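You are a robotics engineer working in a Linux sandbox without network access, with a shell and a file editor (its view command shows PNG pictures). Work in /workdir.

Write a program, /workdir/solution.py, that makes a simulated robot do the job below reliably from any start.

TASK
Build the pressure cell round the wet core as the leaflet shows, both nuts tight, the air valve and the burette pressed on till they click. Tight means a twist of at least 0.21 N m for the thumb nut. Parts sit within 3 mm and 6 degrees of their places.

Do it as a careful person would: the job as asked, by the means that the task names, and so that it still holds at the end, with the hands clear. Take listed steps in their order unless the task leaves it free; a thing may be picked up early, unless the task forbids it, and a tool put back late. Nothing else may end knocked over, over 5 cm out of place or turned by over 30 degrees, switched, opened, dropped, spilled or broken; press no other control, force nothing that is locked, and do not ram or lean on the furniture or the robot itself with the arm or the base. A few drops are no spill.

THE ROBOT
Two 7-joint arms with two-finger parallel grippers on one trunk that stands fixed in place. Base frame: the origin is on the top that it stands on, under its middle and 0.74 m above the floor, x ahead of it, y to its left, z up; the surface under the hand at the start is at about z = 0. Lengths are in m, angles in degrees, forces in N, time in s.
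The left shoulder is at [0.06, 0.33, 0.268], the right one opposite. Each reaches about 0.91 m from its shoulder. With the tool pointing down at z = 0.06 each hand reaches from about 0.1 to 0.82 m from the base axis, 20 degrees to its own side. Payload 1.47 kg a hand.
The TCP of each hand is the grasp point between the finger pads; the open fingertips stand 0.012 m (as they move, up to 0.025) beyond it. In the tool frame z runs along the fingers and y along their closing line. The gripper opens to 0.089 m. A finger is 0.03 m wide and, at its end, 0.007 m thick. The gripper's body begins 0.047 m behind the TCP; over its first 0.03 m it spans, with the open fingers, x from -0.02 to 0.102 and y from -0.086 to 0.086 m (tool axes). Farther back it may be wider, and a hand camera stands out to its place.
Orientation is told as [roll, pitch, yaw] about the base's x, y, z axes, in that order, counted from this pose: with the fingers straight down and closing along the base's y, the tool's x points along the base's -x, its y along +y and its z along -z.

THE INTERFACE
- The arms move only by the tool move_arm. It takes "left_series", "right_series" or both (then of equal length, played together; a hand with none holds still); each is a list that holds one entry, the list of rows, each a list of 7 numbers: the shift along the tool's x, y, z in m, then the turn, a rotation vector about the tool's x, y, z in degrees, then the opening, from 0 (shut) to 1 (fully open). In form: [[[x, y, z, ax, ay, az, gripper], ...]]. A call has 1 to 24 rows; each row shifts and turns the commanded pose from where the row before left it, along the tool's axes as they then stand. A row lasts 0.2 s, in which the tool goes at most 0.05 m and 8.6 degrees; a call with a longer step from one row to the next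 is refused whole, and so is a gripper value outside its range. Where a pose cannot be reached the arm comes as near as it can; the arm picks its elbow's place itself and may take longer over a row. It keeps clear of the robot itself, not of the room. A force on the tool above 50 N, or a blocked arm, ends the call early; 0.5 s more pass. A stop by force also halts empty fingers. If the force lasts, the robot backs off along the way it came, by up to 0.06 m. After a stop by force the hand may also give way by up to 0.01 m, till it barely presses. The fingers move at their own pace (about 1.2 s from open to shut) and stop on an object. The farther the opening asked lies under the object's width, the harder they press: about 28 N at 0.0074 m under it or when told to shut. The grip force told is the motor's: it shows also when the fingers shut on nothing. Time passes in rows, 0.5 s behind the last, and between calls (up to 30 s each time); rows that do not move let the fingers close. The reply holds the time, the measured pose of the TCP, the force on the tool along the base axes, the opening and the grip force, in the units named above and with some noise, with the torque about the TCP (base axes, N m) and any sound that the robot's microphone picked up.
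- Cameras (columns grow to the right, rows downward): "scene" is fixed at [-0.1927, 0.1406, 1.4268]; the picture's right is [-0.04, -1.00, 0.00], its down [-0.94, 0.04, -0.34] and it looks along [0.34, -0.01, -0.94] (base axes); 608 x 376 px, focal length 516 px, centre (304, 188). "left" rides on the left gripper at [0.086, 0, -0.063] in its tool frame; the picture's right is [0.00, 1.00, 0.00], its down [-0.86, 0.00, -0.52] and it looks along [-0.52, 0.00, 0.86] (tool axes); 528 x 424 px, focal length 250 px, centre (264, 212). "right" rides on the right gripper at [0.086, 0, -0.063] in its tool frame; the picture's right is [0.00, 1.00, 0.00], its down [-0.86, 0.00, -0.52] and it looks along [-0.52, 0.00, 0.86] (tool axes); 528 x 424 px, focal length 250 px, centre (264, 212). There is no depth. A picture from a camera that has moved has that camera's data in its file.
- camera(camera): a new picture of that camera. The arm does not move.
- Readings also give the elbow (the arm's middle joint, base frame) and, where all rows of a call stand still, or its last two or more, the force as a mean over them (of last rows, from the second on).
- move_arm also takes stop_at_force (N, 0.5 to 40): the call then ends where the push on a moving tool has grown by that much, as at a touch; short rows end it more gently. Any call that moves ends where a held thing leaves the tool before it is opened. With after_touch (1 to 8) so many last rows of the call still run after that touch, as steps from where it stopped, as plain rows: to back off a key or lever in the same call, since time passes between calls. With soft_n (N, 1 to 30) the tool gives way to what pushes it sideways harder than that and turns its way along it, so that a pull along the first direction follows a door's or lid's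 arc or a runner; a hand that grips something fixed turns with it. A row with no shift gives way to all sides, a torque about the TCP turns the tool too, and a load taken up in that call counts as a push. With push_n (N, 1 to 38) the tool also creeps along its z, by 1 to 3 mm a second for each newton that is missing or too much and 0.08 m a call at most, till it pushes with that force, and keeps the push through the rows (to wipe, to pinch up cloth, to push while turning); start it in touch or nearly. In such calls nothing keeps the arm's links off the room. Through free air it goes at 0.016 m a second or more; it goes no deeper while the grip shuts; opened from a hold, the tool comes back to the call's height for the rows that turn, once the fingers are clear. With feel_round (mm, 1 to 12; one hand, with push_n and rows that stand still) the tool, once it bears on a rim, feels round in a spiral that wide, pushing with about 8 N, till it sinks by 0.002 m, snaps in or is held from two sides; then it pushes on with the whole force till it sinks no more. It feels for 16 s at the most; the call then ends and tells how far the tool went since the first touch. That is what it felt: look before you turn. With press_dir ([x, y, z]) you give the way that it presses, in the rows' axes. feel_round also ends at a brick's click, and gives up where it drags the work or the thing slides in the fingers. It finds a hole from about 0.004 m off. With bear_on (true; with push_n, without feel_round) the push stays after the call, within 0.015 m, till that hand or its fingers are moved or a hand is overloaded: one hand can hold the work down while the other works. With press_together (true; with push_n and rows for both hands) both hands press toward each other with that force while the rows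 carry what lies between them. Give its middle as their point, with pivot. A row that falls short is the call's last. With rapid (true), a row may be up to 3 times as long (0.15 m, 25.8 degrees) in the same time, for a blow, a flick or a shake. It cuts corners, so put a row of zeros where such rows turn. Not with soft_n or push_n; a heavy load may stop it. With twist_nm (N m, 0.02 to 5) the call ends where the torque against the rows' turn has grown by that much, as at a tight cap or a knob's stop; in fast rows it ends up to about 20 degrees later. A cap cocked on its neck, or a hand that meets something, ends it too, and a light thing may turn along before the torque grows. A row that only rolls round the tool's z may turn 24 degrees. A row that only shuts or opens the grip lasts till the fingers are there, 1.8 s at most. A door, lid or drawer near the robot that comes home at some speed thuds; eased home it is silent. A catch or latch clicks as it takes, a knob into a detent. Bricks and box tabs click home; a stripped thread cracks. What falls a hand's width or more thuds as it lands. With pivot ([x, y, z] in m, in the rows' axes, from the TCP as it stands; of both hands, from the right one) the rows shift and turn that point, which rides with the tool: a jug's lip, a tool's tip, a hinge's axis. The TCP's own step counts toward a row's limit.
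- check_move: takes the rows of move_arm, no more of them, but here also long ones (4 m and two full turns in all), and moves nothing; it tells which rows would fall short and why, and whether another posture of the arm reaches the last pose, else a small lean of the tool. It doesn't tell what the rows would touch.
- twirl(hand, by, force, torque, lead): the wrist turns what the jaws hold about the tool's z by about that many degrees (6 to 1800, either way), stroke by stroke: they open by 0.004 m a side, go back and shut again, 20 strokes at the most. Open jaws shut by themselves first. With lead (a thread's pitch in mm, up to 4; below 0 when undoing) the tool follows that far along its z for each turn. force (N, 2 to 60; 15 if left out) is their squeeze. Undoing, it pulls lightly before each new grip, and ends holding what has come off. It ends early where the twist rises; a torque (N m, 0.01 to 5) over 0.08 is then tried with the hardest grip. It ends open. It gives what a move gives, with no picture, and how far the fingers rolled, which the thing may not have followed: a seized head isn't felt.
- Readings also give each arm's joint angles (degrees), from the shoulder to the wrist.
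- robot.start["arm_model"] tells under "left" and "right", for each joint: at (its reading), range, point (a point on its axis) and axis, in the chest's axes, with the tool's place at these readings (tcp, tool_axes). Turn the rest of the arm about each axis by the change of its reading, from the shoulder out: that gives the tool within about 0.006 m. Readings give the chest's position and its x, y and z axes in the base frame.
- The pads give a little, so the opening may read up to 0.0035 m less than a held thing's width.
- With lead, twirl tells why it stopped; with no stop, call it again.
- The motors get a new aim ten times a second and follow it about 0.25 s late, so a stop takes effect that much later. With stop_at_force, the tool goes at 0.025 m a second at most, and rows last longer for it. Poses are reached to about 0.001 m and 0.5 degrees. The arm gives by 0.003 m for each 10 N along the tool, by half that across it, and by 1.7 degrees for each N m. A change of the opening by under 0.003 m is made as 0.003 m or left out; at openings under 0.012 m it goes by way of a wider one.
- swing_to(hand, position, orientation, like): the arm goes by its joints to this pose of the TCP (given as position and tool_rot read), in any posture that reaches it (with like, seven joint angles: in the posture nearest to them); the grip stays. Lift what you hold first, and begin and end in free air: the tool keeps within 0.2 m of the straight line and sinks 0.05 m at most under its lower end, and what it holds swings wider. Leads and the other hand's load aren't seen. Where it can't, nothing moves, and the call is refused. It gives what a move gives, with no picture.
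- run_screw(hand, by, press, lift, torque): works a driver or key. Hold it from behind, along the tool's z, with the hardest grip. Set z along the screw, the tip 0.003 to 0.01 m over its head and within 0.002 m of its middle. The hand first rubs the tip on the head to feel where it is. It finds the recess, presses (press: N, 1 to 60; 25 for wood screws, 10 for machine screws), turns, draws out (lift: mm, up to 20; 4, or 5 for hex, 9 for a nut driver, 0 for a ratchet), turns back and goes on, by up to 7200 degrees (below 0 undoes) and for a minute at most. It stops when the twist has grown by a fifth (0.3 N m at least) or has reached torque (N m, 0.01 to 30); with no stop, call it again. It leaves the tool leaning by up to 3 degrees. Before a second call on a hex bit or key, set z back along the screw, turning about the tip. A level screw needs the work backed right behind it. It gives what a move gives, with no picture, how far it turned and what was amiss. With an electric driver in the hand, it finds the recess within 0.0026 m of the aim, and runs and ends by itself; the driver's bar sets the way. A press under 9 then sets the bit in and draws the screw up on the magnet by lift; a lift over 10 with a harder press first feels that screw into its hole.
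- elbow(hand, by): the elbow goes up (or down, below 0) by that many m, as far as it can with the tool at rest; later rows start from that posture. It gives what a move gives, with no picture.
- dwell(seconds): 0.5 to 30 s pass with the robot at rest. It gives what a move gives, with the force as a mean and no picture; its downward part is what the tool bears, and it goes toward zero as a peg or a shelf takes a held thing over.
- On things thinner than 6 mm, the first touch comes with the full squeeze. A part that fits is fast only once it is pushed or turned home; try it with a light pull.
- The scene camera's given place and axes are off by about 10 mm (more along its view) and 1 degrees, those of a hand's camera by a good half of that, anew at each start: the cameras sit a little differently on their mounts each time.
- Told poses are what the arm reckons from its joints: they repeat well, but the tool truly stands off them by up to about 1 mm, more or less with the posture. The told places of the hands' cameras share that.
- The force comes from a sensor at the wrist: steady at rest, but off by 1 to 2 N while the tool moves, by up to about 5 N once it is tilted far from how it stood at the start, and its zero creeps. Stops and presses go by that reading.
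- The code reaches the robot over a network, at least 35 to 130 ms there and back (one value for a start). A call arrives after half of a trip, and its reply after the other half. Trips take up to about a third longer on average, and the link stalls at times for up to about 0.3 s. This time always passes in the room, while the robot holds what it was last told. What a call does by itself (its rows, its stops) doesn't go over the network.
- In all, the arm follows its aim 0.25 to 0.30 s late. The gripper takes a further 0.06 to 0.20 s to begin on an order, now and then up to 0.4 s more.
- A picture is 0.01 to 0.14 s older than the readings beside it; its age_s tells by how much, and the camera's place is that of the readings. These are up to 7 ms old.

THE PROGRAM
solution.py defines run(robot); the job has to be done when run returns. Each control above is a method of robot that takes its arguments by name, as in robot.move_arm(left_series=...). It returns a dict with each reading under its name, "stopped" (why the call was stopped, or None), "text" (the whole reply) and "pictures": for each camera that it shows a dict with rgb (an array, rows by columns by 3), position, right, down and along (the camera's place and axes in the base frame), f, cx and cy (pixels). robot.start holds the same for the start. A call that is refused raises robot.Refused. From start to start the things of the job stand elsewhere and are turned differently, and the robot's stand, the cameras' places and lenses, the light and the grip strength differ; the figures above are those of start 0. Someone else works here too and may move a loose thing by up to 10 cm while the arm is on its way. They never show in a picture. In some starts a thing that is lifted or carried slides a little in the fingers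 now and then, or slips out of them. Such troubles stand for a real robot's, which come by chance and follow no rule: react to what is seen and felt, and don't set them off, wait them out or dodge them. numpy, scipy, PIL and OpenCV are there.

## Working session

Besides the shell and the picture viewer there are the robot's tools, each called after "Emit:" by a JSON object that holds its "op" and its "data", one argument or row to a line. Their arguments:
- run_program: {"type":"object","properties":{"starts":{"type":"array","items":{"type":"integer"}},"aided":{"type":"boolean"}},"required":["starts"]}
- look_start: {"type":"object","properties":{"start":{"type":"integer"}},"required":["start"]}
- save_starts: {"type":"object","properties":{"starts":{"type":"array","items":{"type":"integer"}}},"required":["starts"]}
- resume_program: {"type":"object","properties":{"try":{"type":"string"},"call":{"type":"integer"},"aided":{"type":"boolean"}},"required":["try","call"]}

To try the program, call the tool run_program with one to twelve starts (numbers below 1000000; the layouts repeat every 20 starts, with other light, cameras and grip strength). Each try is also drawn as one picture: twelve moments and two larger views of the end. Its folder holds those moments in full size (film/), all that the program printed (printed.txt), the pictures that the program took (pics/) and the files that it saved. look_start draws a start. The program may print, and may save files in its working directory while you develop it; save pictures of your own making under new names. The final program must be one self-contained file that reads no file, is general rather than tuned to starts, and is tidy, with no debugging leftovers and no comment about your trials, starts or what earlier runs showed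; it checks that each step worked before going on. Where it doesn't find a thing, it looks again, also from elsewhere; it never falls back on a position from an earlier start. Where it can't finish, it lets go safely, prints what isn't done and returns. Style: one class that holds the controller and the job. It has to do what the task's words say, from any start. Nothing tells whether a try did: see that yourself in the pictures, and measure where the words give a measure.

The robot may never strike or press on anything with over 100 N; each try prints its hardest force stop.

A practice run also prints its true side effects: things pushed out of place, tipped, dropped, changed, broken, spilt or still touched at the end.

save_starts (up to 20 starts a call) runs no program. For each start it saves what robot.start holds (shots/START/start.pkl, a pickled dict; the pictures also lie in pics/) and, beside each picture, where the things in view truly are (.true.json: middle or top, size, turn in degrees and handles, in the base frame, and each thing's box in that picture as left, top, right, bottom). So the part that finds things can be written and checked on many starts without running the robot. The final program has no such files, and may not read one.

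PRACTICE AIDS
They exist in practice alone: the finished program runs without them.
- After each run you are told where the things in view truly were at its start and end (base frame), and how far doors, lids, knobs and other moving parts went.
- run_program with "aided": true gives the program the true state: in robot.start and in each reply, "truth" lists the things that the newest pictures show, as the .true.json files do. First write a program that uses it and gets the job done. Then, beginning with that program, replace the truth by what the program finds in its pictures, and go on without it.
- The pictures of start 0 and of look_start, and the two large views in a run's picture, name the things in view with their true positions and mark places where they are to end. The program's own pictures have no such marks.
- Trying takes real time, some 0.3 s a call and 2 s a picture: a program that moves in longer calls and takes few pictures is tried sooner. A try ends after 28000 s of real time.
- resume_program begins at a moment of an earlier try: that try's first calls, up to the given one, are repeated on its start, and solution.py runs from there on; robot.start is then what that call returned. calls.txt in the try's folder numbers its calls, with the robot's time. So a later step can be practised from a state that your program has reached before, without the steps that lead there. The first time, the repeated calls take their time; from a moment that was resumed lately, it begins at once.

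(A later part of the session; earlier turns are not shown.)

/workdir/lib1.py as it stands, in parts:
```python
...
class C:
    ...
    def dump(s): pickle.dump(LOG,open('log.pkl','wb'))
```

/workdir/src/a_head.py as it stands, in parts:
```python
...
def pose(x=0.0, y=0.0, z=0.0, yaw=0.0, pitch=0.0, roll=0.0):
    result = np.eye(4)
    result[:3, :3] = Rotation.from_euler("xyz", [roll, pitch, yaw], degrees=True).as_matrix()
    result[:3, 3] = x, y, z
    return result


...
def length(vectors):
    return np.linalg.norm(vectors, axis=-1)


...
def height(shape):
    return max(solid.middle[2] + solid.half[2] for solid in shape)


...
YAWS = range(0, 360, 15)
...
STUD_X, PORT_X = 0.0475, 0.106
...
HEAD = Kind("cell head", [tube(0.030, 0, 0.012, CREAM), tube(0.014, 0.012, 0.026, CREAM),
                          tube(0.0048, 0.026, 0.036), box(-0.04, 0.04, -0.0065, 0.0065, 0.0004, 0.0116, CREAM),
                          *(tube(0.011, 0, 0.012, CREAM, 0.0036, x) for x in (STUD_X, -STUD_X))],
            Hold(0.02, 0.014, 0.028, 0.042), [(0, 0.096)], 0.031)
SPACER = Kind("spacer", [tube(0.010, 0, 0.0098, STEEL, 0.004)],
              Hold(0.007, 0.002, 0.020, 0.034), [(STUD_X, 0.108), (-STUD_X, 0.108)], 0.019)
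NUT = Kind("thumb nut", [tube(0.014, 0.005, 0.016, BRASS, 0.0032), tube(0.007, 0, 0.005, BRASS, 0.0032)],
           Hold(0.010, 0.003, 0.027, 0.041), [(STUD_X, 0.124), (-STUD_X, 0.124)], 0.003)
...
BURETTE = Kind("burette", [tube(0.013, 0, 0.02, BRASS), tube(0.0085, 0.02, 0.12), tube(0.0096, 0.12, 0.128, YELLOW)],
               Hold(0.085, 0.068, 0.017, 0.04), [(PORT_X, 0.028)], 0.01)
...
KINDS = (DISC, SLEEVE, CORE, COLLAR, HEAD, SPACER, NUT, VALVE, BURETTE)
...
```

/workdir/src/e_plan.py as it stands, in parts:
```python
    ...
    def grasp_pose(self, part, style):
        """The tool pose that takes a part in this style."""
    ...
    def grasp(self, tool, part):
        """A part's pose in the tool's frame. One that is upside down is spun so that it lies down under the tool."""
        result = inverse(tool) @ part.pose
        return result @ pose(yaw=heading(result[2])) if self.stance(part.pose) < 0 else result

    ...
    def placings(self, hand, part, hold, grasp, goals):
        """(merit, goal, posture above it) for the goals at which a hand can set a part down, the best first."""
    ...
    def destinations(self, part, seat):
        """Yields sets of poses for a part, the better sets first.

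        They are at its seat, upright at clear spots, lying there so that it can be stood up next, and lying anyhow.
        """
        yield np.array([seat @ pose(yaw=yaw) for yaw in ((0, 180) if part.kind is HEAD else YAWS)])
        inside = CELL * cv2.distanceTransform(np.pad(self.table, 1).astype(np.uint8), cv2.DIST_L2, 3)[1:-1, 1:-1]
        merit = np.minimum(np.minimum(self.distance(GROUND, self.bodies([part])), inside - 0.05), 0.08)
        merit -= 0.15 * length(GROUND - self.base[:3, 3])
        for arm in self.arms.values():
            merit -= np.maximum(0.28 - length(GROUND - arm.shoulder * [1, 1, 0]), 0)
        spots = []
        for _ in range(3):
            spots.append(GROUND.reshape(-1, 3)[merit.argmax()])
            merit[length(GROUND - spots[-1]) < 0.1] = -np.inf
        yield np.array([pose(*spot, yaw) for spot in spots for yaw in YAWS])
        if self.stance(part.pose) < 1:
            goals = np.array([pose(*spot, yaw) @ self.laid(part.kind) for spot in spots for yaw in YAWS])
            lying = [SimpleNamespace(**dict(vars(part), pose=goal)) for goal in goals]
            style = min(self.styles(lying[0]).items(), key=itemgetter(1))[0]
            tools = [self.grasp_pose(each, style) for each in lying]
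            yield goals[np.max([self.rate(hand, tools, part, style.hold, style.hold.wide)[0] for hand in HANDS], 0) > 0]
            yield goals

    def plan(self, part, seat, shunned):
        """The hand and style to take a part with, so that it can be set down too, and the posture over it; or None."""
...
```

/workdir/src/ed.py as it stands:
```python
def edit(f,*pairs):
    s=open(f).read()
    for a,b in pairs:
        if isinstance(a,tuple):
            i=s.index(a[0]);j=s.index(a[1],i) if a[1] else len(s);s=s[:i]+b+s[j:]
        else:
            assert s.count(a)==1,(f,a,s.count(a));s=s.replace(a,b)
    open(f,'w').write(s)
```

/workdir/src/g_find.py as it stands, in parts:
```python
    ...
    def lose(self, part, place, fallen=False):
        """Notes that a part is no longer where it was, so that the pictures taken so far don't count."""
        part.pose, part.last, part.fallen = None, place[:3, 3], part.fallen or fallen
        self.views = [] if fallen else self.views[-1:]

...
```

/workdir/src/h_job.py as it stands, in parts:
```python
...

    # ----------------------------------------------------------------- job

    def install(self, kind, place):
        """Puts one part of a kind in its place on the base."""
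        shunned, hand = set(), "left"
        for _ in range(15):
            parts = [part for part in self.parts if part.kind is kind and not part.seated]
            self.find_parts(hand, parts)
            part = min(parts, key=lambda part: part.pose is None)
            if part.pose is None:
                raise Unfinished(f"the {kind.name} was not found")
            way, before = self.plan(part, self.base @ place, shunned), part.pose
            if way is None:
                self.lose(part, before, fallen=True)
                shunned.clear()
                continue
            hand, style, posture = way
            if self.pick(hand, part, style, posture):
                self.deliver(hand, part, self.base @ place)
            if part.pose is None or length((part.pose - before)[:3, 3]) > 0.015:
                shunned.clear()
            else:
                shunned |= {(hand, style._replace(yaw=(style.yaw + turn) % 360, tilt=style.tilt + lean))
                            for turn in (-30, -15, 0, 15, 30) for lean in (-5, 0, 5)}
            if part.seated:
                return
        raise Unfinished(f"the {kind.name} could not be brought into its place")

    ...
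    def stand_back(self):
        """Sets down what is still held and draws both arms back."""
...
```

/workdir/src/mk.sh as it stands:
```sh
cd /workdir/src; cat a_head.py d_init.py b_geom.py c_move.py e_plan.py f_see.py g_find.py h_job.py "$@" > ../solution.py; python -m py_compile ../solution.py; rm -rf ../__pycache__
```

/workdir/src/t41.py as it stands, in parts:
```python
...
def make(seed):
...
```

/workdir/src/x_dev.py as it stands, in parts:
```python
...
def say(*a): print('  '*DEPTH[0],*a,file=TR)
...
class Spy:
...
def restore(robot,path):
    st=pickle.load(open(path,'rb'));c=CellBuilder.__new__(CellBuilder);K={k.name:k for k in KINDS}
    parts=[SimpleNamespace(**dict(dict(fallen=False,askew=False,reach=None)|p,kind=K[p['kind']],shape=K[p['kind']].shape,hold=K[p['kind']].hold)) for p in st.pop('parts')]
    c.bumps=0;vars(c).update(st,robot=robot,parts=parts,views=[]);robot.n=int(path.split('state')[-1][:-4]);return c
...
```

```bash
cd /workdir/src; python - <<'E'
from ed import edit
edit('e_plan.py',('''        They are at its seat, upright at clear spots, lying there so that it can be stood up next, and lying anyhow.
        """
        yield np.array([seat @ pose(yaw=yaw) for yaw in ((0, 180) if part.kind is HEAD else YAWS)])
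''','''        They are at its seat, if one is given, upright at clear spots, lying there so that it can be stood up next,
        and lying anyhow.
        """
        yaws = () if seat is None else (0, 180) if part.kind is HEAD else YAWS
        yield np.reshape([seat @ pose(yaw=yaw) for yaw in yaws], (-1, 4, 4))
'''))
edit('h_job.py',('''    # ----------------------------------------------------------------- job
''','''    def make_room(self, part):
        """Moves the tallest of the loose things round a part to a clear spot."""
        near = [other for other in self.parts if other is not part and other.pose is not None and not other.seated
                and length((other.pose - part.pose)[:2, 3]) < 0.12]
        other = max(near, key=lambda other: height(other.shape), default=None)
        way = other and self.plan(other, None, set())
        if way and self.pick(way[0], other, *way[1:]):
            self.deliver(way[0], other, None)

    # ----------------------------------------------------------------- job
'''),('''            if way is None:
                self.lose(part, before, fallen=True)
''','''            if way is None:
                if not shunned:
                    self.make_room(part)
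                self.lose(part, before, fallen=True)
'''))
E
cat > t65.py <<'E'
from t41 import *
for seed,kind,at in ((5,NUT,(.078,-.01)),(15,NUT,(.411,-.041)),(17,NUT,(.092,.004)),(42,NUT,(.095,-.24))):
    n,c=make(seed)
    p=min([p for p in c.parts if p.kind is kind],key=lambda p:length(p.pose[:2,3]-at))
    for k in KINDS[:KINDS.index(kind)]:
        for q,(x,z) in zip([q for q in c.parts if q.kind is k],k.seats): q.pose=c.base@pose(x,0,z);q.seated=True
    seat=c.base@pose(kind.seats[0][0],0,kind.seats[0][1])
    def pick(h,q,st,po): q.hold=st.hold;q.g=c.grasp(c.grasp_pose(q,st),q);return True
    def deliver(h,q,s):
        for j,goals in enumerate(c.destinations(q,s)):
            pl=c.placings(h,q,q.hold,q.g,goals)
            if pl: q.pose=pl[0][1];print('moved',q.kind.name,j,q.pose[:3,3]);return
    c.pick,c.deliver=pick,deliver;c.make_room(p);r=c.plan(p,seat,set());print(seed,r and (r[0],r[1][1:]),flush=True)
E
timeout 300 python t65.py
cat > x_exp.py <<'E'
def run(robot):
    robot=Spy(robot);c=restore(robot,'/workdir/runs/055_start278/state202.pkl');c.reply=robot.start
    try:
        c.install(SPACER,pose(-STUD_X,0,0.108))
        c.make_room(SimpleNamespace(pose=pose(0.24,-0.05)))
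        for x in (STUD_X,-STUD_X): c.install(NUT,pose(x,0,0.124))
        c.install(BURETTE,pose(PORT_X,0,0.028));c.stand_back()
    except BaseException: say(traceback.format_exc())
    pickle.dump(PICS,open('pics.pkl','wb'))
E
sh mk.sh x_dev.py x_exp.py
```

```text
moved burette 1 [0.436 0.016 0.   ]
5 ('left', (0, 30, 0))
moved burette 1 [0.58 0.18 0.  ]
15 ('right', (330, 0, 0))
moved burette 1 [0.572 0.236 0.   ]
17 ('left', (165, -30, 0))
moved burette 1 [0.38  0.032 0.   ]
42 ('right', (255, -30, 0))
```

Emit:
{"op": "resume_program", "data": {
  "try": "055_start278",
  "call": 202
}}

```text
start 278: the program ran to its end; ended at 1046 s after 260 calls; force stops 0; side effects: none; picture: runs/060_start278/film.png
truly, at the start (base frame, m): porous disc middle [0.388, 0.414, 0.006], turned -11.0 degrees; seal sleeve middle [0.604, 0.294, 0.008], turned 143.0 degrees; wet core middle [0.28, 0.385, 0.025], turned -45.0 degrees; seal collar middle [0.516, 0.244, 0.007], turned -106.0 degrees; cell head middle [0.22, 0.27, 0.018], turned 61.0 degrees; spacer middle [0.075, -0.017, 0.005], turned -75.0 degrees; spacer middle [0.193, 0.01, 0.005], turned 119.0 degrees; air valve middle [0.431, 0.179, 0.011], turned -148.0 degrees; burette middle [0.247, -0.016, 0.064], turned 169.0 degrees; thumb nut middle [0.269, -0.213, 0.008], turned -180.0 degrees; thumb nut middle [0.156, 0.074, 0.008], turned -95.0 degrees; leaflet middle [0.527, -0.03, 0.133], turned -143.0 degrees
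truly, at the end (base frame, m): seal sleeve middle [0.343, 0.18, 0.042], turned 101.0 degrees; wet core middle [0.342, 0.18, 0.066], turned -60.0 degrees; seal collar middle [0.342, 0.18, 0.089], turned -121.0 degrees; cell head middle [0.344, 0.18, 0.114], turned 45.0 degrees; spacer middle [0.068, -0.02, 0.005], turned -66.0 degrees; spacer middle [0.31, 0.148, 0.113], turned 65.0 degrees; air valve middle [0.431, 0.179, 0.011], turned -148.0 degrees; burette middle [0.247, -0.016, 0.064], turned 169.0 degrees; thumb nut middle [0.499, 0.26, 0.008], turned -74.0 degrees; thumb nut middle [0.156, 0.074, 0.008], turned -95.0 degrees
```

```bash
cd /workdir; cp src/old/solution_051.py solution.py; R=$(ls -d runs/060* | tail -1); grep -v "proud\|settle\|measure\|move_arm\|find_parts\|approach\|load view\|base fit\|match" $R/trace.txt | cut -c1-150 | head -60
```

```text
 > install (spacer,P[-0.0475  0.      0.108 ]/0) t=266 #202 w=371
   plan (spacer,P[0.3771 0.2137 0.108 ]/0,0) = (right,S(345,45,0),[  58  -21    0  150   45   74 -129])
   > pick (right,spacer,S(345,45,0),[  58  -21    0  150   45   74 -129]) t=266 #202 w=372
       lose (spacer,P[ 0.0705 -0.0162  0.    ]/0) = None
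   < pick False
     search ['spacer'] 1 (0.1376,P[-0.1939 -0.2436  0.    ]/0) 
     search ['spacer'] 2 (0.2814,P[-0.0682  0.0234  0.    ]/0) 
     search ['spacer'] 3 (0.3148,P[ 0.0745 -0.0184  0.    ]/0) 
     search ['spacer'] 4 (0.3737,P[ 0.0746 -0.0181  0.    ]/0) 
     search ['spacer'] 5 (0.3559,P[0.7318 0.3953 0.    ]/0) 
     search ['spacer'] 5 (0.3604,P[ 0.0707 -0.0185  0.006 ]/78) askew
     FAILED look_at (right,arr,0.3,227.2,25)
     search ['spacer'] 6 (0.4446,P[0.6565 0.1576 0.01  ]/90) 
     search ['spacer'] 6 (0.3604,P[ 0.0707 -0.0185  0.006 ]/78) askew
     search ['spacer'] 7 (0.3386,P[0.6581 0.1564 0.01  ]/90) 
     search ['spacer'] 7 (0.3604,P[ 0.0707 -0.0185  0.006 ]/78) askew
     search ['spacer'] 8 (0.3227,P[ 0.0709 -0.0156  0.01  ]/90) 
     search ['spacer'] 8 (0.3604,P[ 0.0707 -0.0185  0.006 ]/78) askew
   plan (spacer,P[0.3771 0.2137 0.108 ]/0,0) = (left,S(0,40,0),[  63  -12    0  140   38   74 -130])
   > pick (left,spacer,S(0,40,0),[  63  -12    0  140   38   74 -130]) t=340 #227 w=494
     lose (spacer,P[ 0.0803 -0.0159  0.01  ]/90) = None
   < pick False
     search ['spacer'] 0 (0,None) 
     search ['spacer'] 0 (0,None) askew
     search ['spacer'] 1 (0.2889,P[ 0.0678 -0.017   0.01  ]/90) 
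     search ['spacer'] 1 (0.2682,P[ 0.284  -0.1159  0.0606]/56) askew
     search ['spacer'] 2 (0.3107,P[ 0.0769 -0.0183  0.01  ]/90) 
     search ['spacer'] 2 (0.3331,P[ 0.0686 -0.0128  0.0044]/48) askew
     search ['spacer'] 3 (0.3376,P[ 0.078  -0.0178  0.01  ]/90) 
     search ['spacer'] 3 (0.3881,P[ 0.087  -0.5039  0.0068]/31) askew
   plan (spacer,P[0.3771 0.2137 0.108 ]/0,0) = (right,S(180,40,0),[  61  -24    0  151   42   70 -124])
   > pick (right,spacer,S(180,40,0),[  61  -24    0  151   42   70 -124]) t=389 #248 w=569
       lose (spacer,P[ 0.078  -0.0178  0.01  ]/90) = None
   < pick False
     search ['spacer'] 1 (0.1768,P[-0.024  -0.0544  0.01  ]/90) 
     search ['spacer'] 1 (0.1246,P[ 0.0824 -0.023   0.0108]/79) askew
     search ['spacer'] 2 (0.1838,P[-0.1265 -0.3157  0.    ]/0) 
     search ['spacer'] 2 (0.3366,P[0.0773 0.0017 0.053 ]/80) askew
     search ['spacer'] 3 (0.1477,P[-0.1982 -0.2256  0.01  ]/90) 
     search ['spacer'] 3 (0.2133,P[-0.1739  0.2385  0.0087]/28) askew
     search ['spacer'] 4 (0.1477,P[-0.1982 -0.2256  0.01  ]/90) 
     search ['spacer'] 4 (0,None) askew
     search ['spacer'] 5 (0.1477,P[-0.1982 -0.2256  0.01  ]/90) 
     search ['spacer'] 5 (0,None) askew
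     search ['spacer'] 6 (0.2243,P[ 0.0723 -0.0203  0.01  ]/90) 
     search ['spacer'] 6 (0,None) askew
     search ['spacer'] 6 (0.2243,P[ 0.0723 -0.0203  0.01  ]/90) 
     search ['spacer'] 6 (0,None) askew
     search ['spacer'] 7 (0.2176,P[ 0.0738 -0.0202  0.01  ]/90) 
     search ['spacer'] 7 (0.2473,P[ 0.0673 -0.011   0.0057]/70) askew
     search ['spacer'] 7 (0.2176,P[ 0.0738 -0.0202  0.01  ]/90) 
     search ['spacer'] 7 (0.2473,P[ 0.0673 -0.011   0.0057]/70) askew
     search ['spacer'] 8 (0.2176,P[ 0.0738 -0.0202  0.01  ]/90) 
     search ['spacer'] 8 (0.2473,P[ 0.0673 -0.011   0.0057]/70) askew
     search ['spacer'] 8 (0.2176,P[ 0.0738 -0.0202  0.01  ]/90) 
     search ['spacer'] 8 (0.2473,P[ 0.0673 -0.011   0.0057]/70) askew
     search ['spacer'] 8 (0.2176,P[ 0.0738 -0.0202  0.01  ]/90) 
     search ['spacer'] 8 (0.2473,P[ 0.0673 -0.011   0.0057]/70) askew
     search ['spacer'] 8 (0.2176,P[ 0.0738 -0.0202  0.01  ]/90) 
     search ['spacer'] 8 (0.2473,P[ 0.0673 -0.011   0.0057]/70) askew
```

```bash
cd /workdir; ls; ls src src_bak_051; cmp solution.py src/old/solution_051.py && echo same; cat src/mk.sh; for f in src_bak_051/*.py; do b=$(basename $f); if ! cmp -s $f src/$b; then echo "== $b"; diff $f src/$b; fi; done
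```

```text
a.py
base0.npy
circ.py
dv.py
exp1.py
exp2.py
fitbase.py
lib0.py
lib1.py
lm.py
lm2.py
mont.py
pics
pr.sh
run.py
runs
sheet.py
shots
solution.py
src
src_bak_038
src_bak_051
start0
t1.py
v
src:
a_head.py
an.py
b_geom.py
c_move.py
cal.pkl
d_init.py
dev.py
e_plan.py
ed.py
f_see.py
fake.py
g_find.py
h_job.py
mk.sh
o1.txt
o2.txt
off280.pkl
off_state324.pkl
old
ov.py
room40.pkl
room41.pkl
room42.pkl
room43.pkl
room44.pkl
room45.pkl
room46.pkl
room47.pkl
room48.pkl
room49.pkl
room51.pkl
room52.pkl
room53.pkl
room54.pkl
room55.pkl
room56.pkl
room57.pkl
room58.pkl
room59.pkl
show.sh
t10.py
t11.py
t12.py
t13.py
t14.py
t15.py
t16.py
t17.py
t18.py
t19.py
t2.py
t20.py
t21.py
t22.py
t23.py
t24.py
t25.py
t26.py
t27.py
t28.py
t29.py
t3.py
t30.py
t31.py
t32.py
t33.py
t34.py
t35.py
t36.py
t37.py
t38.py
t39.py
t4.py
t40.py
t41.py
t42.py
t43.py
t44.py
t45.py
t46.py
t47.py
t48.py
t49.py
t5.py
t50.py
t51.py
t52.py
t53.py
t54.py
t55.py
t56.py
t57.py
t58.py
t59.py
t5lib.py
t6.py
t60.py
t61.py
t62.py
t63.py
t64.py
t65.py
t7.py
t8.py
t9.py
tones.pkl
tr.sh
x_collect.py
x_dev.py
x_exp.py
x_surv.py
z_run.py

src_bak_051:
a_head.py
an.py
b_geom.py
c_move.py
cal.pkl
d_init.py
dev.py
e_plan.py
ed.py
f_see.py
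fake.py
g_find.py
h_job.py
mk.sh
o1.txt
o2.txt
old
ov.py
room40.pkl
room41.pkl
room42.pkl
room43.pkl
room44.pkl
room45.pkl
room46.pkl
room47.pkl
room48.pkl
room49.pkl
room51.pkl
room52.pkl
room53.pkl
room54.pkl
room55.pkl
room56.pkl
room57.pkl
room58.pkl
room59.pkl
show.sh
t10.py
t11.py
t12.py
t13.py
t14.py
t15.py
t16.py
t17.py
t18.py
t19.py
t2.py
t20.py
t21.py
t22.py
t23.py
t24.py
t25.py
t26.py
t27.py
t28.py
t29.py
t3.py
t30.py
t31.py
t32.py
t33.py
t34.py
t35.py
t36.py
t37.py
t38.py
t39.py
t4.py
t40.py
t41.py
t42.py
t43.py
t44.py
t45.py
t46.py
t47.py
t48.py
t49.py
t5.py
t50.py
t51.py
t52.py
t53.py
t54.py
t55.py
t5lib.py
t6.py
t7.py
t8.py
t9.py
tones.pkl
tr.sh
x_collect.py
x_dev.py
x_exp.py
x_surv.py
z_run.py
same
cd /workdir/src; cat a_head.py d_init.py b_geom.py c_move.py e_plan.py f_see.py g_find.py h_job.py "$@" > ../solution.py; python -m py_compile ../solution.py; rm -rf ../__pycache__
== c_move.py
65,66c65,71
<         """Lifts the tool clear of the work; where it catches, it is eased out a little to one side or another."""
<         goal = self.above(self.arms[hand].aim, hold)
---
>         """Lifts the tool clear of the work.
> 
>         Where it catches, it is eased out a little to one side or another. Where the robot keeps it off its own
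>         stand, it is drawn back along the fingers first.
>         """
>         arm = self.arms[hand]
>         goal = self.above(arm.aim, hold)
72a78,80
>             elif "out of reach" in self.reply["text"]:
>                 self.move(hand, arm.aim @ pose(z=-0.005), 0.005, force=8)
>                 self.move(hand, pose(z=(goal - arm.aim)[2, 3]) @ arm.aim)
== e_plan.py
63c63
<         stages = [[pose(z=z) @ tool for tool in tools] for z in (0.001, 0.025, 0.06)]
---
>         lifts = np.array([self.above(tool, hold) - tool for tool in tools])
65c65,66
<         for goals in np.array(stages + [[self.above(tool, hold) for tool in tools]]):
---
>         for share in (0, 0.15, 0.33, 0.5, 0.67, 1):
>             goals = pose(z=0.001) @ tools + share * lifts
87c88,89
<         They are at its seat, upright at clear spots, lying there so that it can be stood up next, and lying anyhow.
---
>         They are at its seat, if one is given, upright at clear spots, lying there so that it can be stood up next,
>         and lying anyhow.
89c91,92
<         yield np.array([seat @ pose(yaw=yaw) for yaw in ((0, 180) if part.kind is HEAD else YAWS)])
---
>         yaws = () if seat is None else (0, 180) if part.kind is HEAD else YAWS
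>         yield np.reshape([seat @ pose(yaw=yaw) for yaw in yaws], (-1, 4, 4))
== g_find.py
264a265,282
> 
>     def rejudge(self, part, views):
>         """Tries a part in all attitudes against close pictures; True if another one fits better, and is taken."""
>         rim, middle = self.outline(part.shape, np.zeros(3), 0.003)[0], pose(z=height(part.shape) / 2)
>         place, foot = (part.pose @ middle)[:3, 3], max(carry(part.pose, rim)[:, 2].min(), 0)
>         attitudes = [(0, 0), (0, 180), *product(range(0, 360, 30), (35, 65, 90, 115, 145))]
>         others, fits = self.bodies([part]), []
>         for frame in [part.pose] + [pose(*place, *attitude) @ inverse(middle) for attitude in attitudes]:
>             frame = pose(z=foot - carry(frame, rim)[:, 2].min()) @ frame
>             frame, share = self.fit(frame, part.shape, views, [0.004, 0.004, 0.001, 0.15, 0.15, 0.15],
>                                     (12, 8, 5, 3, 2), others, pose(*(frame @ middle)[:3, 3]))
>             differs = frame[:3, 2] @ part.pose[:3, 2] < 0.94
>             fits.append((share - 0.08 * differs, differs, frame))
>         _, differs, frame = max(fits, key=first)
>         if differs:
>             part.pose, part.askew = frame, True
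>         return differs
> 
== h_job.py
21a22,23
>             if len(views) == 2 and part.kind is NUT and part.fallen and not part.seated and self.rejudge(part, views):
>                 return False
182a185,193
>     def make_room(self, part):
>         """Moves the tallest of the loose things round a part to a clear spot."""
>         near = [other for other in self.parts if other is not part and other.pose is not None and not other.seated
>                 and length((other.pose - part.pose)[:2, 3]) < 0.12]
>         other = max(near, key=lambda other: height(other.shape), default=None)
>         way = other and self.plan(other, None, set())
>         if way and self.pick(way[0], other, *way[1:]):
>             self.deliver(way[0], other, None)
> 
188c199
<         for _ in range(10):
---
>         for _ in range(15):
195a207,208
>                 if not shunned:
>                     self.make_room(part)
== x_dev.py
52c52
< for _n in 'learn_room install tighten twirl find_parts plan pick approach deliver insert measure look_at_load settle press_home release inspect lose travel park look_at stand_back feel_round'.split():
---
> for _n in 'rejudge learn_room install tighten twirl find_parts plan pick approach deliver insert measure look_at_load settle press_home release inspect lose travel park look_at stand_back feel_round'.split():
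== x_exp.py
1d0
< import faulthandler;faulthandler.enable(open('fault.txt','w'))
3,10c2
<     robot=Spy(robot);now=robot.start;robot.start=pickle.load(open('/workdir/shots/260/start.pkl','rb'));c=CellBuilder(robot)
<     sv=c.survey
<     def survey(p):
<         if c.reply is robot.start:
<             c.reply=now
<             for h in HANDS: c.arms[h].aim=c.tool(h);c.arms[h].opening=min(c.width(h),FULL_OPENING)
<         sv(p)
<     c.survey=survey
---
>     robot=Spy(robot);c=restore(robot,'/workdir/runs/055_start278/state202.pkl');c.reply=robot.start
12,17c4,7
<         c.learn_room();del c.survey;c.views=c.views[2:]
<         p=[p for p in c.parts if p.kind is DISC][0]
<         for q in c.parts:
<             if q is not p: c.find_part('left',q,[])
<         c.lose(p,pose(0.25,0.2),True)
<         c.install(DISC,pose(0,0,0.03))
---
>         c.install(SPACER,pose(-STUD_X,0,0.108))
>         c.make_room(SimpleNamespace(pose=pose(0.24,-0.05)))
>         for x in (STUD_X,-STUD_X): c.install(NUT,pose(x,0,0.124))
>         c.install(BURETTE,pose(PORT_X,0,0.028));c.stand_back()
```

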